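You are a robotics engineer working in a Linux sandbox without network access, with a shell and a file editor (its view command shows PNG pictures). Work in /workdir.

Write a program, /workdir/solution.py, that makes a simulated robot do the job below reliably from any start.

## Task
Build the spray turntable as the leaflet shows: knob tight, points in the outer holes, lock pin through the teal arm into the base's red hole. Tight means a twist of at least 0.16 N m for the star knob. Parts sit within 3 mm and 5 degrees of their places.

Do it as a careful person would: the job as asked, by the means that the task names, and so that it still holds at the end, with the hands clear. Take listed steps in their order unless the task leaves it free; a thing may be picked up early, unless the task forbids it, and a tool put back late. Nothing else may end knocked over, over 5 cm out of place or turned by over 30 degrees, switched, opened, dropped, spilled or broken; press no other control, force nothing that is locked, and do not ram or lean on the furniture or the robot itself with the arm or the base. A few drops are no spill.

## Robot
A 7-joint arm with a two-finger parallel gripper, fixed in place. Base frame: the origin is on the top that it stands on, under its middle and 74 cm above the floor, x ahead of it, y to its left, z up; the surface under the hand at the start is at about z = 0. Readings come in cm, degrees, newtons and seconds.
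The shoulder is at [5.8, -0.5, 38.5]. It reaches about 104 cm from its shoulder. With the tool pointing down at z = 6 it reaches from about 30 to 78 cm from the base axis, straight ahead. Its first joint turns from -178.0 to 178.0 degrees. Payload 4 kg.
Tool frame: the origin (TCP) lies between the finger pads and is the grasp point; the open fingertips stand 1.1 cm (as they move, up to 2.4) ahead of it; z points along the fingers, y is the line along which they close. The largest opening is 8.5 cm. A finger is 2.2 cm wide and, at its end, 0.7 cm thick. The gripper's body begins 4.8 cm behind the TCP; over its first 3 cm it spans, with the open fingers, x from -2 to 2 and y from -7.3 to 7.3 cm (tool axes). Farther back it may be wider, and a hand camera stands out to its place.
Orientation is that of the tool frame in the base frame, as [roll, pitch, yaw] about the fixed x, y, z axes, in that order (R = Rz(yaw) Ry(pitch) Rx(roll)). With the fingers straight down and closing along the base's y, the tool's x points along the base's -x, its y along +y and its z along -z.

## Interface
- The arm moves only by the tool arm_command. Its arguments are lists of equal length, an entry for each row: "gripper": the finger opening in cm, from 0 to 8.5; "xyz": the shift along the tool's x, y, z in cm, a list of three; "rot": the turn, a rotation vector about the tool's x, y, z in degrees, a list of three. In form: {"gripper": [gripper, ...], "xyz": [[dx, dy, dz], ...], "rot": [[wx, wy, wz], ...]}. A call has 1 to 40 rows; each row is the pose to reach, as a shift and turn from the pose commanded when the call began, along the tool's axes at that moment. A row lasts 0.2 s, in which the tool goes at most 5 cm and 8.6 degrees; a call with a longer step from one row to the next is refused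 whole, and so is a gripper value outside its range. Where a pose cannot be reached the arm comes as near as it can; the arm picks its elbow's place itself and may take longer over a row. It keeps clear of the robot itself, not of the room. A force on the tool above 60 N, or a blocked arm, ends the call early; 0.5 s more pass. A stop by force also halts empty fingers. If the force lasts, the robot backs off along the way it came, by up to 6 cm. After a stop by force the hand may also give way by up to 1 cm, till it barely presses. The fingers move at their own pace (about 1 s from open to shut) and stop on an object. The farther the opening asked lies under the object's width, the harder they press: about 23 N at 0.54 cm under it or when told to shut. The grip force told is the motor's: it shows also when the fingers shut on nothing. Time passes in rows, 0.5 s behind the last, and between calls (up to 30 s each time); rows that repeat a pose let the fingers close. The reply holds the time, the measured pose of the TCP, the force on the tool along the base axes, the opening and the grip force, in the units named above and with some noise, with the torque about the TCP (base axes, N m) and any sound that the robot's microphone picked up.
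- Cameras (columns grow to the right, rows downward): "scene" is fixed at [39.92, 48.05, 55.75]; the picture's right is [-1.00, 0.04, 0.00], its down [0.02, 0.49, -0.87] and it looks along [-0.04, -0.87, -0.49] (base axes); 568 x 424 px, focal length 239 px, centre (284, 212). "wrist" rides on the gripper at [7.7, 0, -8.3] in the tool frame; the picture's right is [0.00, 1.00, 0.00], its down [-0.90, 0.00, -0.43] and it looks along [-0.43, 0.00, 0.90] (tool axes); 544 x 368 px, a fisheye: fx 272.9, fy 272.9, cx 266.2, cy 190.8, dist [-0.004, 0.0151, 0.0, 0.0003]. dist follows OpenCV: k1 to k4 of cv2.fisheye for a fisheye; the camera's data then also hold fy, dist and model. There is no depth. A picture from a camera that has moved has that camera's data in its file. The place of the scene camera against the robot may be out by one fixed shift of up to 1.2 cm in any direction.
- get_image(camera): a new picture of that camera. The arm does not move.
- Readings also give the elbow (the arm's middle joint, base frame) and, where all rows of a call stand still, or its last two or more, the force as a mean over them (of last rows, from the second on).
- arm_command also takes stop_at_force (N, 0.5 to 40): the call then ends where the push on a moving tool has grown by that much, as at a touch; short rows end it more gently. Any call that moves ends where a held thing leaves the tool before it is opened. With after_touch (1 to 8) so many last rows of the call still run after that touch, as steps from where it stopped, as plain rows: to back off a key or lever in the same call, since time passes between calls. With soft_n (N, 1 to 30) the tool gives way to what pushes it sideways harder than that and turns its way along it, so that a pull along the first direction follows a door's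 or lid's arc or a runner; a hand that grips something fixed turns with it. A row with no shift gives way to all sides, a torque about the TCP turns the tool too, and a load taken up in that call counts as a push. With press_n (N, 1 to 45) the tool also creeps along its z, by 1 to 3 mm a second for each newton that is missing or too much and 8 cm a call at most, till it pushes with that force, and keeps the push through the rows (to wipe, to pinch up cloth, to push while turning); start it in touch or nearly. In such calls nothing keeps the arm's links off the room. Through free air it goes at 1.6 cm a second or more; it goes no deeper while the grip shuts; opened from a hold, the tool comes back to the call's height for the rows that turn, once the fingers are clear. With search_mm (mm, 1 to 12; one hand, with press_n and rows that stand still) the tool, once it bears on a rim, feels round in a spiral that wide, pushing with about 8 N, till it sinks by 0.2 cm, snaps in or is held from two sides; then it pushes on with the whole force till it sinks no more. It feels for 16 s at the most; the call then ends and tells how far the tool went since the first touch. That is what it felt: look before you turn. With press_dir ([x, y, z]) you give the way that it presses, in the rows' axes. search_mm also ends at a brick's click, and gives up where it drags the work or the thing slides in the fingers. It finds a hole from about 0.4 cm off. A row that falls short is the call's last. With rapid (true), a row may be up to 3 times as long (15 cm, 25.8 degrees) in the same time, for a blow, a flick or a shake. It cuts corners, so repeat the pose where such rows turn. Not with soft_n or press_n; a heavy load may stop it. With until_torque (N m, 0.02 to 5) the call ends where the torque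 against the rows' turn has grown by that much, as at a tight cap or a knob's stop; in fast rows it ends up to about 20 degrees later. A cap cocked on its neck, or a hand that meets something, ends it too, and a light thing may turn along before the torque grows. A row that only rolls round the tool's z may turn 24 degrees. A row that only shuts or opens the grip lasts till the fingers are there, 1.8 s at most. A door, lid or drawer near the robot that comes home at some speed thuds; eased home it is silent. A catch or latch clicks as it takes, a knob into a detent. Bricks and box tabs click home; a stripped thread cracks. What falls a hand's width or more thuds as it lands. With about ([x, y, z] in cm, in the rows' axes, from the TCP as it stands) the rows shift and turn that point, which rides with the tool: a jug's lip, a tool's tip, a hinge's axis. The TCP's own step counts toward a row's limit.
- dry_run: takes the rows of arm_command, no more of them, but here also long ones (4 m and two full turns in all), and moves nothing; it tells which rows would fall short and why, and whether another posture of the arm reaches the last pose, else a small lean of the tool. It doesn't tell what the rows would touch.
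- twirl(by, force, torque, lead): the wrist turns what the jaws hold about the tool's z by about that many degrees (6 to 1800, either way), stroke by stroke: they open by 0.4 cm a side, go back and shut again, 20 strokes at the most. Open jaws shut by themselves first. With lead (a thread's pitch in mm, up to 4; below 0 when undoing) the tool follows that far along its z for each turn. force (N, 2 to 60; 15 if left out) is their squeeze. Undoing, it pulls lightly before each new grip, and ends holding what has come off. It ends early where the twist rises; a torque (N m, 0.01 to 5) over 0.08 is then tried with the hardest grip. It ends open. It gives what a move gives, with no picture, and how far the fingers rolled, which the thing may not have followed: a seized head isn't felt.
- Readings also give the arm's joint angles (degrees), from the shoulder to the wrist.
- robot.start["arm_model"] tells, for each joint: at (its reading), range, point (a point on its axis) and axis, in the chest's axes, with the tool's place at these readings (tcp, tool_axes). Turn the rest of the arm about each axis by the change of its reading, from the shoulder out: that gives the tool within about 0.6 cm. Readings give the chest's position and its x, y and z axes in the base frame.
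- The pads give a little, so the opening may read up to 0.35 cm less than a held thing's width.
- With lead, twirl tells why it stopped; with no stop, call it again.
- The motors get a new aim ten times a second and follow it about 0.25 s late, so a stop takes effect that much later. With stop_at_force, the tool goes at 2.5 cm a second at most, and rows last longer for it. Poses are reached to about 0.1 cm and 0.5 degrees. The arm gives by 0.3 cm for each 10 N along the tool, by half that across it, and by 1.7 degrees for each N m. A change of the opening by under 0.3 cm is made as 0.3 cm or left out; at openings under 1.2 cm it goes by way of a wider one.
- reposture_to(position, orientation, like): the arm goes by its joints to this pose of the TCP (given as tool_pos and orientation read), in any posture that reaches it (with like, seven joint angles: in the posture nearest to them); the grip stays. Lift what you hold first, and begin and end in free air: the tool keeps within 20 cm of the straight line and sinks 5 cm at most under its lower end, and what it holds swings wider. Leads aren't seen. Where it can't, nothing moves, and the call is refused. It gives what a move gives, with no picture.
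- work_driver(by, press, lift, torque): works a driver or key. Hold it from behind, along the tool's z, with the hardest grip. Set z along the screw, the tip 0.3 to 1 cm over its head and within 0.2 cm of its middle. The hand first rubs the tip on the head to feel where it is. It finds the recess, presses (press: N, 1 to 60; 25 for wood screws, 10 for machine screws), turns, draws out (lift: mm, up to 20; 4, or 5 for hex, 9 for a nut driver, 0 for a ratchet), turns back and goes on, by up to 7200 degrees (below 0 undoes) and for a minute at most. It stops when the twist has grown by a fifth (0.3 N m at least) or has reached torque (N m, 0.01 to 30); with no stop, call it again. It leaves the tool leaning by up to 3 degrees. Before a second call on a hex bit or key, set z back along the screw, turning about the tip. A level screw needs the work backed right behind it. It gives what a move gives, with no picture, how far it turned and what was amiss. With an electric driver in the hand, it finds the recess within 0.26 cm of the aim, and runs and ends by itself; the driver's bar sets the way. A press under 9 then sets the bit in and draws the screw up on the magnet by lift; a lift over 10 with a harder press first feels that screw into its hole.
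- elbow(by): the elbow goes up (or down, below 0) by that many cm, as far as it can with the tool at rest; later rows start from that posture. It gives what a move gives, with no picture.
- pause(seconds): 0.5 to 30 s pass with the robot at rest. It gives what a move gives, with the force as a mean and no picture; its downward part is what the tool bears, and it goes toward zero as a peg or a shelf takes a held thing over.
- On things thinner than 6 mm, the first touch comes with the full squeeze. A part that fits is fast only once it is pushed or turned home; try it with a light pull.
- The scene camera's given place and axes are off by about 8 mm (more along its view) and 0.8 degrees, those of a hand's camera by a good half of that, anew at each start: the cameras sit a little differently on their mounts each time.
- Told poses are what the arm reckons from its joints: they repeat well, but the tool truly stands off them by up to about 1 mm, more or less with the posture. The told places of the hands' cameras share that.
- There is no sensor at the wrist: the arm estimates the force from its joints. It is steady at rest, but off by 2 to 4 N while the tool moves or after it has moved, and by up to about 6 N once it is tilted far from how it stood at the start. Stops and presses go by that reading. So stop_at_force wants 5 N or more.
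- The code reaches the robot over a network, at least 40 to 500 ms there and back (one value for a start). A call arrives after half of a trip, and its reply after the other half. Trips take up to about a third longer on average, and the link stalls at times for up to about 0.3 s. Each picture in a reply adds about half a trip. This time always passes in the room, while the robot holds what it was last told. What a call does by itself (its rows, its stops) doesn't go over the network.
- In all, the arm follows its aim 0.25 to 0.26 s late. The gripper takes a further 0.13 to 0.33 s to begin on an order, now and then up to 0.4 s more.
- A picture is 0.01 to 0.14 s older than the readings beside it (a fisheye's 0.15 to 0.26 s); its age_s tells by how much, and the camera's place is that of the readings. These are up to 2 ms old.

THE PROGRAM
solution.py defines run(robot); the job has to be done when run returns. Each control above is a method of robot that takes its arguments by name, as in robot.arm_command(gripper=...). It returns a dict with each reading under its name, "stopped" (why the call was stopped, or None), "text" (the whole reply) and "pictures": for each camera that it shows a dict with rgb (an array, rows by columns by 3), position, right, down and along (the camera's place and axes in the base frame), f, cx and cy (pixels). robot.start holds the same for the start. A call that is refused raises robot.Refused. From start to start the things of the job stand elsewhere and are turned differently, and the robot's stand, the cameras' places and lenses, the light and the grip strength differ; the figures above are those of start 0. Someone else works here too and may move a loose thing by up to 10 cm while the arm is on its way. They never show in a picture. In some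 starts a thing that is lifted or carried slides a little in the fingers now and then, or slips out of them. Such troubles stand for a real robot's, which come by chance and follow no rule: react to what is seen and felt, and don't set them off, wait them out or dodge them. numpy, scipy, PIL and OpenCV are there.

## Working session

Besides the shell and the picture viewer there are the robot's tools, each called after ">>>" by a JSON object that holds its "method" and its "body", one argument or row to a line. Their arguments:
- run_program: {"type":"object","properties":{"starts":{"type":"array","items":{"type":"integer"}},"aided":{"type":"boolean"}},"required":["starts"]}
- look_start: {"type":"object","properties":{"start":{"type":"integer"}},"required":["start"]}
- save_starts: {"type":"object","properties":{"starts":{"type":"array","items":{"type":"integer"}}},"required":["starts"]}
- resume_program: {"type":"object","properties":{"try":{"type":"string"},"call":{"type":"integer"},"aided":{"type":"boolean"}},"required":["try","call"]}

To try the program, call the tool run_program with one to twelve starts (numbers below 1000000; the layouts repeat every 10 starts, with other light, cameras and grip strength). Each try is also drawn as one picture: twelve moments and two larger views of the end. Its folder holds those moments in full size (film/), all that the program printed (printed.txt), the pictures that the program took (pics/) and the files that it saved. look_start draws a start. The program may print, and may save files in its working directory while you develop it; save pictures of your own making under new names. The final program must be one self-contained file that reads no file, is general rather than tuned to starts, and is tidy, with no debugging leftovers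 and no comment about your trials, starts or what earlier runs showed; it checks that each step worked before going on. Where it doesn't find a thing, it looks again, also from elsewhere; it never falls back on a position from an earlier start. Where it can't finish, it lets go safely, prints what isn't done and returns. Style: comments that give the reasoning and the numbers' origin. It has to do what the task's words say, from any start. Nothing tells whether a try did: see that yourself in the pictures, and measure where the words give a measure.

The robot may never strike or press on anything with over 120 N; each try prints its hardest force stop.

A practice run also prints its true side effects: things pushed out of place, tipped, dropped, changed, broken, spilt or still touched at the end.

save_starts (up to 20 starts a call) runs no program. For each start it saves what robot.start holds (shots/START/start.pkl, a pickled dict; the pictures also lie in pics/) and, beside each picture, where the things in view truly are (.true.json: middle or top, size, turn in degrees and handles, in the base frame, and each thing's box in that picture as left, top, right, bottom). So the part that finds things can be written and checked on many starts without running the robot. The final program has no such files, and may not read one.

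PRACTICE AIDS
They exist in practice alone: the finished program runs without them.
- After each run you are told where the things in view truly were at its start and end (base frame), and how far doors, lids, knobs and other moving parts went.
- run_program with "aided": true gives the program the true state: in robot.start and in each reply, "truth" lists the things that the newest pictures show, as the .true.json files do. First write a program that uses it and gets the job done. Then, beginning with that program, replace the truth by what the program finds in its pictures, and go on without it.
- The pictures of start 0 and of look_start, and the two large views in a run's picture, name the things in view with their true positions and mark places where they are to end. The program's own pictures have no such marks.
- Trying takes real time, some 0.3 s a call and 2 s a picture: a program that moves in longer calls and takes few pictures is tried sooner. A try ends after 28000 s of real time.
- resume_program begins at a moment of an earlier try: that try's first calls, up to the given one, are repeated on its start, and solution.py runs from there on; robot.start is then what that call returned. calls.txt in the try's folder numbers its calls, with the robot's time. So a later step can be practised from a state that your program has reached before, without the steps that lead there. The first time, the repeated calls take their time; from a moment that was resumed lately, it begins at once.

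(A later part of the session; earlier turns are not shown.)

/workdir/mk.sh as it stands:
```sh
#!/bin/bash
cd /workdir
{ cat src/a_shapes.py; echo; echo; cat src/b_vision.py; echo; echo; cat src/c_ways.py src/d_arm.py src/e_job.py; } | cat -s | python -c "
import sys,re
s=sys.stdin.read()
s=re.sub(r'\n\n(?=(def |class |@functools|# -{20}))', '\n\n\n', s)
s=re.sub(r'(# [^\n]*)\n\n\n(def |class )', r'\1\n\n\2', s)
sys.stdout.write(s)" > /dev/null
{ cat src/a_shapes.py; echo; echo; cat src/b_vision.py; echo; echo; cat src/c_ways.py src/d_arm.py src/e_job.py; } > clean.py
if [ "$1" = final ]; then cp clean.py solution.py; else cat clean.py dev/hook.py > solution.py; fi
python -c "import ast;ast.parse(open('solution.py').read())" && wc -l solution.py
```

```bash
cd /workdir; cat src/a_shapes.py
```

```text
"""Build the spray turntable in the leaflet's order.

The hand camera finds every part by its colour and outline, and looks again before each grip
and each fit. A box model of the work place picks grips and ways that touch nothing. Each step
is checked by what the fingers feel and by a picture; a step that fails is done again from a
fresh survey. Lengths are in cm, angles in degrees.
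"""
import collections
import copy
import functools
import itertools

import cv2
import numpy as np
from scipy.spatial.transform import Rotation


class Setback(Exception):
    """A step did not work; the message says what was seen or felt."""


# ---------------------------------------------------------------------------------------------
# Poses. The jaws always close along a level line, so five numbers place the hand or a thing:
# x, y, z, heading and lean. The axes are forward, left and up; a lean raises the forward axis.
# The hand's forward axis points to its camera, and its up axis away from the fingertips.

UP = np.array([0.0, 0.0, 1.0])
AS_TOOL = np.diag([1.0, -1.0, -1.0])


def wrap(angle):
    return (angle + 180) % 360 - 180


def level(heading):
    a = np.radians(heading)
    return np.stack([np.cos(a), np.sin(a), 0 * a], -1)


def axes(pose):
    lean = np.radians(pose[..., 4:])
    ahead = level(pose[..., 3])
    return np.stack([ahead * np.cos(lean) + UP * np.sin(lean), level(pose[..., 3] + 90),
                     UP * np.cos(lean) - ahead * np.sin(lean)], -1)


def pose_of(place, frame):
    heading = np.degrees(np.arctan2(-frame[0, 1], frame[1, 1]))
    return np.array([*place, heading, np.degrees(np.arctan2(frame[2, 0], frame[2, 2]))])


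def to_world(pose, points):
    return np.asarray(points, float) @ axes(pose).swapaxes(-1, -2) + pose[..., None, :3]


def to_local(pose, points):
    return (points - pose[:3]) @ axes(pose)


def moved(pose, ahead=0.0, left=0.0, up=0.0, turn=0.0, lean=0.0):
    shift = ahead * level(pose[3]) + left * level(pose[3] + 90) + up * UP
    return pose + [*shift, turn, lean]


def flipped(pose):
    """The same place for a thing that looks alike from both ends."""
    return np.array([*pose[:3], pose[3] + 180, -pose[4]])


def hold_of(hand, pose):
    """A thing's pose as the hand sees it."""
    return np.array([*to_local(hand, pose[:3]), wrap(pose[3] - hand[3]), pose[4] - hand[4]])


def carried(hand, hold):
    return np.concatenate([to_world(hand, [hold[:3]])[..., 0, :], hand[..., 3:] + hold[3:]], -1)


def hand_for(pose, hold):
    """The hand's pose that brings a thing, so held, to this pose."""
    hand = pose - hold
    hand[..., :3] = pose[..., :3] - (axes(hand) @ hold[..., :3, None])[..., 0]
    return hand


def apart(a, b):
    return np.linalg.norm(a[..., :2] - b[..., :2], axis=-1)


# ---------------------------------------------------------------------------------------------
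# Shapes. A box is its middle, its half sizes and the radius of its upright corners. An edge is
# a row of points, each with its direction, its outward normal and the depth of the wall below
# (negative if the wall is rounded off at the top).

def box(x0, x1, y0, y1, z0, z1, corner=0.0):
    low, high = np.sort([[x0, y0, z0], [x1, y1, z1]], 0)
    return np.array([*(high + low) / 2, *(high - low) / 2, corner])


def drum(radius, z0, z1, x=0.0, y=0.0):
    return box(x - radius, x + radius, y - radius, y + radius, z0, z1, radius)


def box_distance(b, points):
    q = np.abs(points - b[:3]) - b[3:6]
    x, y, z = q[..., 0] + b[6], q[..., 1] + b[6], q[..., 2]
    flat = np.hypot(np.maximum(x, 0), np.maximum(y, 0)) + np.minimum(np.maximum(x, y), 0) - b[6]
    return np.hypot(np.maximum(flat, 0), np.maximum(z, 0)) + np.minimum(np.maximum(flat, z), 0)


def box_skin(b, step):
    """Points on a box's surface, at most about a step apart."""
    ticks = [np.linspace(-1, 1, int(np.ceil(2 * half / step)) + 1) for half in b[3:6]]
    q = np.stack(np.meshgrid(*ticks), -1).reshape(-1, 3)
    q = q[np.abs(q).max(1) == 1]
    if b[6]:
        q[:, :2] /= np.maximum(np.linalg.norm(q[:, :2], axis=1, keepdims=True), 1)
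    return b[:3] + q * b[3:6]


def line(a, b, count, wall=0.0):
    """A straight edge; seen from above, its thing lies to the left of the way from a to b."""
    a, b = np.array(a, float), np.array(b, float)
    way = (b - a) / np.linalg.norm(b - a)
    points = a + (np.arange(count)[:, None] + 0.5) / count * (b - a)
    return np.hstack([points, np.tile([*way, *np.cross(way, UP), wall], (count, 1))])


def circle(radius, z, count, wall=0.0, x=0.0, hole=False):
    a = np.arange(count) * 360 / count
    points = level(a) * np.reshape(radius, (-1, 1)) + [x, 0, z]
    ways = np.roll(points, -1, 0) - np.roll(points, 1, 0)
    ways *= (-1 if hole else 1) / np.linalg.norm(ways, axis=1, keepdims=True)
    return np.hstack([points, ways, np.cross(ways, UP), np.full((count, 1), wall)])


def rectangle(half_x, half_y, z, counts, wall):
    c = [(-half_x, -half_y, z), (half_x, -half_y, z), (half_x, half_y, z), (-half_x, half_y, z)]
    return np.vstack([line(c[k], c[(k + 1) % 4], counts[k % 2], wall) for k in range(4)])


def lathe(*profile):
    """Points on a convex body of revolution with this (radius, z) profile."""
    return np.vstack([circle(radius, z, 36)[:, :3] for radius, z in profile])


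def straddle(edge, *gaps):
    """Pairs of spots, one inside and one outside of an edge."""
    return np.vstack([np.hstack([edge[:, :3] - gap * edge[:, 6:9], edge[:, :3] + gap * edge[:, 6:9]])
                      for gap in gaps])


class Model:
    """What a kind of thing looks like, what room it takes and how it is gripped.

    boxes: its bulk. edges, hulls: its crisp edges and its round, convex bodies.
    spots: by paint, pairs of spots of which the first has that paint and the second has not.
    rests: how it can lie, as (height over its support, lean, lowest and highest such support).
    period: the turn after which it looks the same, 0 if it is round. grain: the search step.
    width: across the grip. bite: how far the fingertips should reach past its origin.
    """

    def __init__(self, name, boxes, edges=(), hulls=(), spots=None, rests=(), period=0, grain=1.0,
                 width=0.0, bite=0.0):
        self.name, self.boxes, self.hulls, self.spots = name, boxes, hulls, spots
        self.edges = np.vstack([np.empty((0, 10)), *edges])
        self.rests, self.period, self.grain = rests, period, grain
        self.width, self.bite = width, bite
        self.skin = np.vstack([box_skin(b, 1.7) for b in boxes]) if width else None


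# All sizes of the job's things are measured from close pictures of the hand camera. The origin
# of a part is where it is gripped; that of the other things is on the table.

BORE, HOLE = 1.04, 0.41                              # radii of the holes for the spindle and for the pegs
RED_HOLE, INNER_HOLE, OUTER_HOLE = 5.5, 11.0, 15.0   # distances from the spindle
DISC_TOP, HUB_TOP, CROSS_TOP, STUD_TOP = 1.5, 3.2, 6.3, 8.1

RED_MARK = Model("red mark", [], spots={"red": straddle(circle(1.5, DISC_TOP, 8, x=RED_HOLE), 0.7)})

BASE = Model(
    "base", [drum(8.5, 0, DISC_TOP), drum(2.2, DISC_TOP, HUB_TOP), drum(1.0, HUB_TOP, STUD_TOP)],
    [circle(8.5, DISC_TOP, 120, 1.05), circle(1.2, DISC_TOP, 24, x=RED_HOLE),
     circle(HOLE, DISC_TOP, 8, x=RED_HOLE)],
    spots={"dark": straddle(circle(8.5, 1.2, 18), 0.6, 1.5, 3.0), **RED_MARK.spots},
    rests=[(0, 0, 0, 0)], period=360, grain=1.5)

BOARD = Model(
    "bearing board", [box(-8, 8, -7, 7, 0, 0.7)] + [
        box(x - 1.2, x + 1.2, y - 2.1, y + 2.1, 0.7, 1.6) for x in (-4, 4) for y in (-3.6, 3.6)],
    [rectangle(8, 7, 0.7, (20, 20), 0.7)],
    spots={"wood": straddle(rectangle(8, 7, 0.6, (6, 6), 0), 0.4, 1.0)},
    rests=[(0, 0, 0, 0)], period=180, grain=1.2)

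BLOCK = Model(
    "point block", [box(-8.5, 8.5, -6, 6, 0, 2.4)], [rectangle(8.5, 6, 2.4, (20, 16), 2.4)],
    spots={"warm": straddle(rectangle(8.5, 6, 1.6, (6, 5), 0), 0.6, 1.4)},
    rests=[(0, 0, 0, 0)], period=180, grain=1.2)


def ring_model(name, radius, thickness, bite, **gaps):
    top = thickness / 2
    rims = np.vstack([circle(radius, top / 2, 17), circle(BORE, top / 2, 13, hole=True)])
    # Each ring's body is 0.4 cm thick. Its edges are rounded, so it looks a little slimmer.
    return Model(name, [drum(radius + 0.2, -top, top)],
                 [circle(radius - 0.015, 0.19, 48, 0.37), circle(BORE + 0.015, 0.19, 32, 0.37, hole=True)],
                 spots={paint: straddle(rims, *gaps[paint]) for paint in gaps}, rests=[(top, 0, 0, 7)],
                 grain=0.3, width=2 * radius, bite=top + bite)


# The rails leave 0.9 cm under a ring, so the fingertips can reach 0.6 cm below it. The washer
# is set down on the cross, where they can't: it is gripped less deep.
RACE = ring_model("bearing race", 1.98, 0.4, 0.6, grey=(0.13, 0.32))
CAGE = ring_model("roller cage", 1.94, 0.5, 0.6, yellow=(0.13, 0.32), brass=(0.3, 0.55))
NYLON = ring_model("nylon washer", 2.2, 0.4, 0.25, grey=(0.13, 0.32))


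def arm_model(name, paint, bore_height, holes):
    rim = rectangle(17, 2, 0.9, (56, 10), 1.8)
    edges = [rim[np.abs(rim[:, 0]) > 2.4], circle(BORE, bore_height, 24)]
    edges += [circle(HOLE, 0.9, 18, x=side * x) for x in holes for side in (1, -1)]
    return Model(name, [box(-17, 17, -2, 2, -0.9, 0.9)], edges,
                 spots={paint: straddle(rectangle(17, 2, 0.6, (10, 3), 0), 0.6, 1.5)},
                 rests=[(0.9, 0, 0, 2.5)], period=180, grain=1.2, width=4.0, bite=0.7)


TEAL = arm_model("teal arm", "teal", 0.0, (RED_HOLE, INNER_HOLE, OUTER_HOLE))
WOOD = arm_model("wooden arm", "wood", 0.9, (INNER_HOLE, OUTER_HOLE))
RINGS, BARS = (NYLON, RACE, CAGE), (TEAL, WOOD)

# The middle of an arm, seen from its notched face and from its flush face.
NOTCHED, FLUSH = (Model("middle", [], [circle(BORE, z, 24), line((-1.6, -2, z), (1.6, -2, z), 10),
                                       line((1.6, 2, z), (-1.6, 2, z), 10)]) for z in (0, 0.9))

# The room that the locked cross takes on the base, with some to spare.
CROSS = Model("cross", [box(-17.6, 17.6, -3, 3, 4.1, 6.7), box(-3, 3, -17.6, 17.6, 4.1, 6.7)])

KNOB_DROP, PIN_DROP, PEG_DROP = 2.2, 6.7, 2.1   # from the origin down to the lower end

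# The knob's six lobes have a rounded rim.
KNOB_RIM = circle(2.32 + 0.15 * np.cos(np.arange(72) * np.pi / 6), 0.22, 72, -0.7)
KNOB = Model(
    "star knob", [drum(2.35, -0.6, 0.6), drum(1.25, -KNOB_DROP, -0.6)], [KNOB_RIM],
    spots={"dark": straddle(KNOB_RIM[::3], 0.15, 0.4, 1.2) - np.tile(0.25 * UP, 2)},
    rests=[(KNOB_DROP, 0, 0, 7)], period=60, grain=0.5, width=4.68, bite=0.8)

PIN = Model(
    "lock pin", [drum(0.9, -1.1, 1.2), drum(0.37, -PIN_DROP, -1.1)],
    [circle(0.6, 1.2, 24)],
    [lathe((0.73, -1.2), (0.9, -0.6), (0.9, 0.75), (0.6, 1.2)),
     lathe((0.39, -1.2), (0.39, -PIN_DROP + 0.2), (0.2, -PIN_DROP))],
    spots={"red": np.vstack([straddle(circle(r, z, 6), gap) for r, z, gap in
                             ((1.1, -0.8, 0.5), (1.1, 0.7, 0.5), (1.0, 0, 0.9))]),
           "grey": np.array([[0, 0, z, 0, y, z] for z in (-2, -3.2, -4.4) for y in (-0.75, 0.75)])},
    rests=[(PIN_DROP - 2.0, 0, 2.3, 2.5), (0.98, 85, 0, 7)], grain=0.4, width=1.8, bite=1.0)

POINT = Model(
    "painting point", [drum(1.2, -0.6, 1.2), drum(0.7, 1.2, 3.4), drum(0.35, -PEG_DROP, -0.6)],
    hulls=[lathe((1.2, -0.6), (1.2, 0.6), (0.15, 3.4)), lathe((0.35, -0.6), (0.35, -PEG_DROP))],
    spots={"orange": np.vstack([straddle(circle(r, z, 6), gap) for r, z, gap in
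                                ((1.3, -0.4, 0.4), (1.3, 0.5, 0.4), (1.0, 1.7, 0.6), (1.0, 2.8, 0.95),
                                 (1.0, -1.6, 0.95))])},
    rests=[(0.6, 0, 2.3, 7), (PEG_DROP, 0, 0, 2), (1.33, 111, 0, 7)], grain=0.4, width=2.4, bite=0.45)

# The leaflet is an A3 sheet on a prop, with its origin in the middle of its lower edge. Its
# boxes are 1 cm too large, as it is only found roughly. The wall is somewhere behind it.
SHEET = np.array([-13.4, 0, 26.5])


def sheet_spots():
    def spot(across, rise):
        return [*(SHEET * rise + [0, across, 0])]

    pairs = []
    for gap in (1.5, 3.5):
        pairs += [spot(y, gap / 25) + [gap, y, 0] for y in np.linspace(-17, 17, 10)]
        pairs += [spot(y, 1 - gap / 25) + spot(y, 1 + gap / 25) for y in np.linspace(-17, 17, 5)]
        pairs += [spot(s * (20 - gap), r) + spot(s * (21 + gap), r) for s in (1, -1) for r in np.linspace(0.1, 0.9, 7)]
    return np.array(pairs + [spot(y, r) + [5, y, 0] for y in np.linspace(-15, 15, 5) for r in (0.3, 0.5, 0.7)])


SHEET_CORNERS = [(0, 21, 0), SHEET + (0, 21, 0), SHEET - (0, 21, 0), (0, -21, 0), (0, 21, 0)]
LEAFLET = Model(
    "leaflet", [box(-21, 1 + SHEET[0] * k / 14, -22, 22, 0, SHEET[2] * (k + 1) / 14 + (k == 13))
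                for k in range(14)] + [box(-60, -22, -150, 150, 0, 150)],
    [line(a, b, 30) for a, b in zip(SHEET_CORNERS, SHEET_CORNERS[1:])], spots={"print": sheet_spots()})

# The robot's own stand: foot, plate, column and pole.
STAND = Model("stand", [drum(13, 0, 6), box(-9, 12, -14, 21, 6, 10), drum(5, 10, 45, 6, 0),
                        drum(3, 10, 100, -5.5, 17)])


def tip_reach(opening):
    """How far the fingertips stand ahead of the TCP: the fingers swing on links as they shut."""
    return float(np.interp(opening, [0, 2.4, 4, 5.5, 7, 8.5], [2.42, 2.4, 2.26, 2.01, 1.64, 1.12]))


def finger_model(opening):
    """The palm and both fingers with their links, and the edges of the pads as the hand camera sees them."""
    y, tip = opening / 2, -tip_reach(opening)
    boxes, edges, spots = [box(-3.8, 3.8, -4.3, 4.3, 7.8, 14)], [], []
    for s in (1, -1):
        inner, outer, end, root = s * (y + 0.02), s * (y + 0.67), tip + 0.31, tip + 3.72
        boxes += [box(-1.1, 1.1, inner, outer, tip, root),
                  box(-1.1, 1.1, outer, s * (y + 1.5), tip + 1, root),
                  box(-1.4, 1.4, s * max(y - 0.1, 0), s * (y + 3.2), root, tip + 6),
                  box(-2, 2, s * min(y, 1.6), s * min(y + 4.6, 7.3), tip + 6, tip + 11)]
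        # The pad's corner is rounded, so its side ends 0.3 cm short of the tip.
        edges += [line((1.1, inner + s * 0.1, end), (1.1, outer - s * 0.1, end), 8),
                  line((0.7, inner, tip), (-0.8, inner, tip), 10),
                  line((-1.1, inner, end + 0.4), (-1.1, inner, root - 0.2), 14),
                  line((1.1, outer, end + 0.1), (1.1, outer, end + 0.7), 5),
                  line((1.1, inner + s * 0.25, root), (1.1, outer - s * 0.1, root), 5)]
        for gap in (0.08, 0.2):
            spots += [[-1.1, inner + s * gap, z, -1.1, inner - s * gap, z] for z in (tip + 1, tip + 2.5)]
            spots += [[1.1 - gap, inner + s * w, end + gap, 1.1 + gap, inner + s * w, end - gap]
                      for w in (0.15, 0.4)]
    return Model("fingers", boxes, edges, spots={"shade": np.array(spots)}, width=8.5)


class Thing:
    def __init__(self, model, pose=None):
        self.model, self.pose = model, pose
        self.seat = None   # set once it is built in
        self.last_seen = None
        self.upside_down = False

    def lose(self):
        if self.pose is not None:
            self.last_seen, self.pose = self.pose, None

    def distance(self, points):
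        local = to_local(self.pose, points)
        return np.min([box_distance(b, local) for b in self.model.boxes], 0)


def support(things, points, radius):
    """The height of what a small thing of this radius would lie on at these places."""
    height = np.zeros(len(points))
    for thing in things:
        if thing.model in (BASE, BOARD, BLOCK, TEAL, WOOD):
            local = to_local(thing.pose, points) * [1, 1, 0]
            for b in thing.model.boxes[:1 if thing.model is BASE else None]:
                over = box_distance(b, local + UP * b[2]) < radius - 0.3
                height[over] = np.maximum(height[over], thing.pose[2] + b[2] + b[5])
    return height
```

```bash
cd /workdir; cat src/b_vision.py; sed -n 255,282p src/e_job.py; ./mk.sh final; python -m pyflakes solution.py 2>&1 | head; grep -n -i -E "truth|open\(|pickle|debug|start [0-9]|layout|trial" solution.py
```

```text
# ---------------------------------------------------------------------------------------------
# Pictures.

# The hand camera's axes (right, down, along) on the hand, as the robot tells them.
CAMERA_AXES = np.array([[0, -1, 0], [-0.9027, 0, 0.4303], [-0.4303, 0, -0.9027]]).T


def ramp(value, none, full):
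    return np.clip((value - none) / (full - none), 0, 1)


class View:
    """One picture with its camera. The perch is the hand camera's told place on the hand; the
    mount (a shift and a turn) corrects the told camera."""

    def __init__(self, picture, perch=np.zeros(3), mount=np.zeros(6)):
        self.picture = picture
        told = np.array([picture["right"], picture["down"], picture["along"]]).T
        self.told = Rotation.from_matrix(told).as_matrix()
        # Taken from the camera's pose, the hand's pose agrees with the picture free of the readings' noise.
        frame = self.told @ CAMERA_AXES.T
        self.hand = pose_of(picture["position"] - frame @ perch, frame)
        self.set_mount(mount)
        rgb = cv2.GaussianBlur(picture["rgb"].astype(np.float32), (0, 0), 0.7) + 4
        rows, columns = np.indices(rgb.shape[:2])
        # The fisheye's picture is black beyond about 63 degrees from its axis.
        radius = np.hypot(columns - picture["cx"], rows - picture["cy"]) / picture["f"]
        self.hidden = np.uint8((radius > 1.09) & ("dist" in picture))
        self.hidden[[0, -1]] = self.hidden[:, [0, -1]] = 1
        self.rgb = rgb / self.white(rgb)
        self.paints = self.sort_paints()

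    def set_mount(self, mount):
        self.place = self.picture["position"] + self.told @ mount[:3]
        self.axes = self.told @ Rotation.from_rotvec(np.radians(mount[3:])).as_matrix()
        return self

    def white(self, rgb):
        """The table is neutral and the brightest large thing in view: it shows the light."""
        colours = rgb[(self.hidden == 0) & (rgb.max(2) < 254) & (rgb.min(2) > 0.75 * rgb.max(2))]
        return np.median(colours[colours[:, 2] >= np.percentile(colours[:, 2], 75)], 0)

    def sort_paints(self):
        """Maps of how much each pixel looks like a paint. Colour ratios don't change with the
        light; each limit lies midway between the ratios of the things that it has to tell apart."""
        r, g, b = np.log(self.rgb).transpose(2, 0, 1)
        red, blue, light = r - g, b - g, (r + g + b) / 3
        warm = ramp(blue, -0.09, -0.18)
        detail = np.abs(light - cv2.GaussianBlur(light, (0, 0), 2.5))
        return {"teal": ramp(red, -0.2, -0.35),
                "warm": warm,
                "wood": warm * ramp(red, 0.5, 0.35),
                "brass": 10 * ramp(-blue - 2 * red, 0, 0.4) * ramp(blue, -0.14, -0.26),
                "yellow": cv2.dilate(ramp(blue, -0.15, -0.25) * ramp(red, 0.26, 0.18), np.ones((3, 3))),
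                "grey": 1 - 0.7 * warm,
                "orange": ramp(red, 0.35, 0.52) * ramp(blue, -0.33, -0.5),
                "red": ramp(red, 0.25, 0.5) * ramp(blue + 0.5 * red, -0.05, 0.1),
                "dark": ramp(light, -0.3, -0.45) * ramp(blue, -0.13, -0.06) * ramp(abs(red), 0.3, 0.2),
                "shade": ramp(light, -0.3, -0.8),
                "print": ramp(cv2.GaussianBlur(detail, (0, 0), 4), 0.012, 0.035)}

    def project(self, points):
        q = (points - self.place) @ self.axes
        lens = self.picture
        if "dist" in lens:
            off_axis = np.hypot(q[..., 0], q[..., 1]) + 1e-9
            angle = np.arctan2(off_axis, q[..., 2])
            scale = angle * np.polyval([*lens["dist"][::-1], 1], angle ** 2) / off_axis
        else:
            scale = 1 / np.maximum(q[..., 2], 1e-3)
        return q[..., :2] * scale[..., None] * [lens["f"], lens.get("fy", lens["f"])] + [lens["cx"], lens["cy"]]

    def pixels(self, points):
        last = np.array(self.hidden.shape[::-1]) - 1
        uv = np.clip(np.rint(self.project(points)), 0, last).astype(int)
        return uv[..., 0], uv[..., 1], self.hidden[uv[..., 1], uv[..., 0]] == 0

    def hide(self, pose, boxes, margin=2):
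        """Mark what these boxes cover in the picture as unknown."""
        for b in boxes:
            points = to_world(pose, box_skin(b, max(b[3:6]) / 8))
            points = points[(points - self.place) @ self.axes[:, 2] > 0.5]
            if len(points) > 2:
                hull = cv2.convexHull(np.int32(np.clip(self.project(points), -3000, 3000)))
                cv2.fillConvexPoly(self.hidden, hull, 1)
                cv2.polylines(self.hidden, [hull], True, 1, 2 * margin)

    def outline(self, model, pose, covers):
        """Points of the model that should show as edges, and their normals in the picture."""
        def pixel(points):
            return self.project(to_world(pose, points))

        top, way, out, wall = np.split(model.edges, [3, 6, 9], 1)
        foot = top - np.abs(wall) * UP
        way = pixel(top + 0.01 * way) - pixel(top)
        # A wall that faces the camera ends at its foot; its top blurs into that unless it is tall.
        facing = (np.sum(out * (to_local(pose, self.place) - top), 1) > 0) & (wall[:, 0] != 0)
        (du, dv), (wu, wv) = (pixel(foot) - pixel(top)).T, way.T
        crisp = ~facing | (np.abs(du * wv - dv * wu) > 3 * np.hypot(wu, wv)) & (wall[:, 0] > 0)
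        points, ways = [top[crisp], foot[facing]], [way[crisp], way[facing]]
        hulls = [cv2.convexHull(np.float32(pixel(body)), returnPoints=False)[:, 0] for body in model.hulls]
        for body, hull in zip(model.hulls, hulls):
            loop = body[[*hull, hull[0]]]
            run = np.cumsum([0, *np.linalg.norm(np.diff(pixel(loop), axis=0), axis=1)])
            at = np.arange(0.5, run[-1] - 0.5, 2.0)
            here, onward = (np.stack([np.interp(s, run, c) for c in loop.T], 1) for s in (at, at + 0.4))
            free = np.ones(len(at), bool)
            for other, corners in zip(model.hulls, hulls):
                if other is not body:
                    polygon = np.float32(pixel(other[corners]))
                    free &= [cv2.pointPolygonTest(polygon, tuple(p), True) < -1.5 for p in pixel(here)]
            points.append(here[free])
            ways.append((pixel(onward) - pixel(here))[free])
        points, ways = np.vstack(points), np.vstack(ways)
        world = to_world(pose, points)
        seen = self.pixels(world)[2]
        sight = self.place - world
        sight /= np.linalg.norm(sight, axis=1, keepdims=True)
        rays = world[:, None] + sight[:, None] * np.arange(0.6, 12, 0.5)[:, None]
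        for thing in covers:
            seen &= thing.distance(rays).min(1) > 0.1
        normals = ways[:, ::-1] * [1, -1] / (np.linalg.norm(ways, axis=1, keepdims=True) + 1e-12)
        return points[seen], normals[seen]

    def edge_offsets(self, pixels, normals, reach):
        """How far along each normal the best edge within reach lies; NaN where there is none."""
        if not len(pixels):
            return np.empty(0)
        steps = np.arange(-reach - 1, reach + 1.01, 0.25)
        across = pixels[:, None] + steps[:, None] * normals[:, None]
        beside = normals[:, None, ::-1] * [1, -1]
        profile = np.mean([cv2.remap(self.rgb, np.float32(across + k * beside), None, cv2.INTER_CUBIC,
                                     borderMode=cv2.BORDER_REPLICATE) for k in (-1, 0, 1)], 0)
        slope = np.linalg.norm(profile[:, 4:] - profile[:, :-4], axis=-1)
        before, at, after, steps = slope[:, :-2], slope[:, 1:-1], slope[:, 2:], steps[3:-3]
        # A step of 2.5 % of the table's brightness per pixel stands clear of the cameras' grain.
        peaks = (at >= before) & (at > after) & (at > 0.025)
        merit = peaks * np.sqrt(at) * np.exp(-0.5 * (steps / reach) ** 2)
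        best = np.arange(len(merit)), merit.argmax(1)
        bend = np.minimum(before[best] - 2 * at[best] + after[best], -1e-9)
        return np.where(merit[best] > 0, steps[best[1]] + 0.125 * (before[best] - after[best]) / bend, np.nan)


def likeness(model, poses, views):
    """From 0 to 1: how well the paints in the pictures agree with the model at each pose."""
    if len(poses) > 4000:
        return np.concatenate([likeness(model, part, views) for part in np.array_split(poses, 2)])
    total, count, spots = np.zeros(len(poses)), np.zeros(len(poses)), 0
    for paint, pairs in model.spots.items():
        points = to_world(poses, pairs.reshape(-1, 3))
        spots += len(pairs)
        for view in views:
            column, row, seen = view.pixels(points)
            values = view.paints[paint][row, column]
            step = np.clip(values[:, ::2] - values[:, 1::2], -1, 1)
            if paint in ("grey", "yellow"):
                # A shiny ring takes on any shade, also that of its ground: any contrast counts.
                colours = view.rgb[row, column]
                contrast = np.linalg.norm(colours[:, ::2] - colours[:, 1::2], axis=-1)
                step = values[:, ::2] * ramp(contrast, 0.04, 0.2)
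            seen = seen[:, ::2] & seen[:, 1::2]
            total += (step * seen).sum(1)
            count += seen.sum(1)
    # A thing of which little is in view earns little.
    return total / np.maximum(count, 0.55 * spots)


def polish(model, pose, views, steps):
    """Climb to the best likeness nearby, by these steps (see moved) and then by finer ones."""
    moves = np.array(list(itertools.product(*[(0, -s, s) if s else (0,) for s in steps])))
    for scale in (1, 1, 0.5, 0.5, 0.25):
        poses = np.array([moved(pose, *move) for move in moves * scale])
        scores = likeness(model, poses, views)
        pose = poses[scores.argmax()]
    return scores.max(), pose


def search(model, views, middle, radius, others):
    """The likeliest poses of the model within a radius, best first, as (likeness, pose)."""
    ticks = np.arange(-int(radius / model.grain), int(radius / model.grain) + 1) * model.grain
    places = np.stack(np.meshgrid(ticks, ticks, [0.0]), -1).reshape(-1, 3)
    places = places[np.linalg.norm(places, axis=1) <= radius] + [*middle[:2], 0]
    floor = support(others, places, model.width / 2) if model.width else np.zeros(len(places))
    if model in BARS:
        floor[:] = 0
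    found = []
    for height, lean, lowest, highest in model.rests:
        seeds = (places + (floor + height)[:, None] * UP)[(floor >= lowest) & (floor <= highest)]
        for thing in others:
            if not thing.seat or thing.model in (POINT, PIN, KNOB, NYLON):
                if bool(thing.model.width) == bool(model.width):
                    seeds = seeds[apart(seeds, thing.pose) > 1.8]
            if thing.model is BASE and model in RINGS:
                seeds = seeds[apart(seeds, thing.pose) > 3]
            if thing.model in (STAND, LEAFLET):
                seeds = seeds[thing.distance(seeds) > -0.5]
        period = 360 if lean else model.period
        turn = 10 if model.grain > 1 else 20
        paint = next(iter(model.spots))
        if model not in RINGS:
            # Only places with some of the paint about them are worth the full test.
            about = seeds[:, None] + model.spots[paint][::4, :3].clip(-2.5, 2.5) * [1, 1, 0]
            hits = np.zeros(len(seeds))
            for view in views:
                column, row, seen = view.pixels(about)
                hits = np.maximum(hits, (view.paints[paint][row, column] * seen).mean(1))
            seeds = seeds[hits > 0.25]
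        poses = np.array([[*seed, heading, lean] for seed in seeds for heading in range(0, period or 1, turn)])
        scores = likeness(model, poses, views) if len(poses) else np.zeros(1)
        for _ in range(3):
            if scores.max() > 0.15:
                best = poses[scores.argmax()]
                step = model.grain / 2
                found.append(polish(model, best, views, (step, step, 0, turn / 3 * bool(period), 0)))
                scores[apart(poses, best) < 3 * model.grain + 1] = 0
    return sorted(found, key=lambda pair: -pair[0])


def find_leaflet(views, base):
    """The leaflet stands near the work and faces it. Returns its pose and its outline's share."""
    poses = np.array([[*(base[:3] + level(side) * distance), side + 180 + turn, 0]
                      for distance in np.arange(9, 45, 2.0) for side in np.arange(0, 360, 120 / distance)
                      for turn in range(-72, 73, 8)])
    steps = (1.5, 1.5, 0, 5, 0)
    pose = polish(LEAFLET, poses[likeness(LEAFLET, poses, views).argmax()], views, steps)[1]
    # The lines between its panels look like its sides, so places further along it are tried too.
    starts = [polish(LEAFLET, moved(pose, left=left), views, steps)[1] for left in (0, -4, 4, -8, 8, -12, 12)]
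    fits = [fit(LEAFLET, start, views, steps, reaches=(10, 8, 5, 3, 2)) for start in starts]
    return max(fits, key=lambda pair: pair[1] + likeness(LEAFLET, pair[0][None], views)[0])


def settle(scene, spread, covers, reaches):
    """Fit models to the edges in pictures.

    scene(q) lists (view, model, pose) for the unknowns q, which are expected within their spread
    of 0. Returns q and the share of the visible outline that lies within a pixel of an edge.
    """
    q, spread = np.zeros(len(spread)), np.maximum(spread, 1e-4)
    for reach in reaches:
        marks, sought = [], 0
        for view, model, pose in scene(q):
            points, normals = view.outline(model, pose, covers)
            pixels = view.project(to_world(pose, points))
            offsets = view.edge_offsets(pixels, normals, reach)
            found = ~np.isnan(offsets)
            marks.append((points[found], normals[found], (np.sum(pixels * normals, 1) + offsets)[found]))
            sought += len(points)

        def misfit(q):
            return np.concatenate([np.sum(view.project(to_world(pose, points)) * normals, 1) - edge
                                   for (view, _, pose), (points, normals, edge) in zip(scene(q), marks)])

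        error = misfit(q)
        if len(error) < 12:
            return q, 0.0
        slopes = np.stack([misfit(q + step) - error for step in np.eye(len(q)) * 1e-3], 1) * 1e3
        for _ in range(5):
            # Neighbouring edge points err together, so the outline counts as a dozen readings
            # of 0.35 px for each picture. Stray edges are weighted down.
            weight = 100 * len(marks) / len(error) / (1 + (error / max(0.4, reach / 4)) ** 2)
            step = -np.linalg.solve(slopes.T * weight @ slopes + np.diag(spread ** -2.0),
                                    slopes.T @ (weight * error) + q / spread ** 2)
            q, error = q + step, error + slopes @ step
    return q, np.sum(np.abs(error) < 1) / sought


def fit(model, pose, views, spread, covers=(), reaches=(5, 3, 2, 1.5)):
    q, share = settle(lambda q: [(view, model, moved(pose, *q)) for view in views], spread, covers, reaches)
    return moved(pose, *q), share


def best_fit(model, starts, views, spread, covers=()):
    """Edges only pull from a few pixels off, so several starts are tried; the first is favoured."""
    best = fit(model, starts[0], views, spread, covers)
    for start in starts[1:]:
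        if best[1] < 0.93:
            pose, share = fit(model, start, views, spread, covers)
            best = (pose, share) if share > best[1] + 0.03 else best
    return best


def measure(model, seed, views, others):
    """Fit a loose thing. One that has fallen may lie propped on another, so it is also tried
    raised and tilted, which has to fit clearly better."""
    covers = [other for other in others if other.model in (BLOCK, BASE)]
    turn = 6 * bool(model.period or abs(seed[4]) > 3)
    shifts = [(0, 0)]
    if not model.width:
        shifts += [(-0.6, 0), (0.6, 0), (0, -1), (0, 1), (-1.3, 0), (1.3, 0)]
    elif model in BARS:
        shifts += [(-0.6, 0), (0.6, 0)]
    elif len(views) == 1:
        shifts += [(-0.12, 0), (0.12, 0), (0, -0.12), (0, 0.12)]
    starts = [moved(seed, *shift) for shift in shifts]
    pose, share = best_fit(model, starts, views, (0.5, 0.5, 0, turn, 0), covers)
    propped = pose, 0
    if model in BARS and share < 0.9:
        starts = [moved(pose, up=up, lean=lean) for up, lean in ((0, 0), (1, 3), (1, -3), (2, 7), (2, -7))]
        propped = best_fit(model, starts, views, (0.5, 0.5, 1, turn, 4), covers)
    elif model in RINGS and share < 0.8 and len(views) == 1:
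        # A ring can only tilt where something higher is under its rim than under its middle.
        if support(others, pose[None, :3], model.width / 2 + 0.3) > support(others, pose[None, :3], 0.1):
            starts = [np.array([*seed[:3], heading, 15]) for heading in range(0, 360, 45)]
            propped = best_fit(model, [seed] * bool(seed[4]) + starts, views, (0.5, 0.5, 0.7, 40, 12), covers)
    # A ring that is nearly level, but at another height, would only be a ring of another size.
    if propped[1] > share + 0.12 and (model in BARS or abs(propped[0][4]) > 10):
        return propped
    return pose, share


def shows_wrong_face(model, pose, view):
    """The teal arm needs its notch up and the wooden arm down; one that has fallen may have turned over."""
    notched, flush = (fit(middle, pose, [view], (0.05, 0.05, 0, 0, 0), reaches=(1.5, 1.5))[1]
                      for middle in (NOTCHED, FLUSH))
    return (flush - notched if model is TEAL else notched - flush) > 0.25


def calibrate(views, base):
    """The hand camera's true mount. The pads, which ride with it, fix its place; the base, seen
    from afar at several headings, fixes its turn."""
    fingers = [finger_model(view.picture["opening"]) for view in views]
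    # A shift of the camera looks like the opposite shift of the fingers. Four times the usual error
    # is searched: that is 0.3 cm across the view and 0.6 cm along it.
    ticks = np.arange(-1.3, 1.31, 0.07)
    shifts = np.array(list(itertools.product(ticks, ticks, np.arange(-2.4, 2.41, 0.3))))
    scores = sum(likeness(model, view.hand - np.pad(shifts @ view.told.T, ((0, 0), (0, 2))), [view])
                 for view, model in zip(views, fingers))
    rough = np.array([*shifts[scores.argmax()], 0, 0, 0])

    def pads(q):
        return [(copy.copy(view).set_mount(rough + q[:6]), model, view.hand) for view, model in zip(views, fingers)]

    def pads_and_base(q):
        return pads(q) + [(view, BASE, moved(base, q[6], q[7], 0, q[8])) for view, _, _ in pads(q)]

    q, share = settle(pads, [0.4, 0.4, 0.6, 0.5, 0.5, 0.5], (), (5, 4, 3, 2))
    rough = rough + q
    base = polish(BASE, base, [view.set_mount(rough) for view in views], (0.5, 0.5, 0, 5, 0))[1]
    q, _ = settle(pads_and_base, [0.4, 0.4, 0.4, 0.8, 0.8, 0.8, 1, 1, 10], (), (6, 4, 3, 2, 1.5, 1.5))
    return rough + q[:6], share


        # The knob's lobes can roll on the pads too, and a long arm droops.
        turn, droop = {KNOB: (8, 1.5), TEAL: (1, 5.5), WOOD: (1, 5.5)}.get(model, (0, 1.5))
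        near, share = fit(model, pose, [view], (0.15, 0.1, 0.08, turn, 1.5))
        if share < 0.8:
            # As a rule it slides straight down; any other way has to fit clearly better.
            starts = [moved(pose, up=-0.25 * k) for k in range(1, 6)]
            sunk = best_fit(model, starts, [view], (0.06, 0.1, 0.25, turn, droop))
            starts = [polish(model, pose, [view], (0.3, 0, 0.3, 0, 5))[1]]
            starts += [moved(pose, ahead, up=up) for ahead, up in ((0.4, 0), (-0.4, 0), (0, -0.4))]
            starts += [carried(moved(view.hand, lean=lean), self.grasp) for lean in (3, -3)]
            swung = best_fit(model, starts, [view], (0.4, 0.1, 0.4, turn, 8))
            slid, slid_share = swung if swung[1] > sunk[1] + 0.12 else sunk
            # Rounded edges leave the distance in doubt, so only a slide across the picture counts.
            shift = view.project(to_world(slid, model.skin)) - view.project(to_world(pose, model.skin))
            if slid_share > share + 0.15 and np.abs(shift).max() > 4:
                near, share, self.grasp = slid, slid_share, hold_of(view.hand, slid)
        self.load.pose, self.hold = near, hold_of(view.hand, near) * [1, 1, 1, model in BARS, 1]
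        return share

    def sits(self, thing, views):
        """Whether the pictures show the part in its seat."""
        model, place = thing.model, thing.seat.pose(thing.pose[3])
        if model is KNOB:
            place = polish(model, place, views, (0, 0, 0, 12, 0))[1]
        pose, share = fit(model, place, views, (0.1, 0.1, 0.3, 3 * bool(model.period), 0), self.covers(thing))
        return (share > 0.55 and share + likeness(model, pose[None], views)[0] > SURE
                and np.all(np.abs(pose - place)[:4] < [0.4, 0.4, 0.33, 10]))

1900 solution.py
python3.13: No module named pyflakes
```

```bash
cd /workdir; ./mk.sh final; rm -rf src_046; cp -r src src_046; cp solution.py final_046.py; md5sum solution.py
```

```text
1900 solution.py
dc13af7555742baef0cae239a3b4784b  solution.py
```

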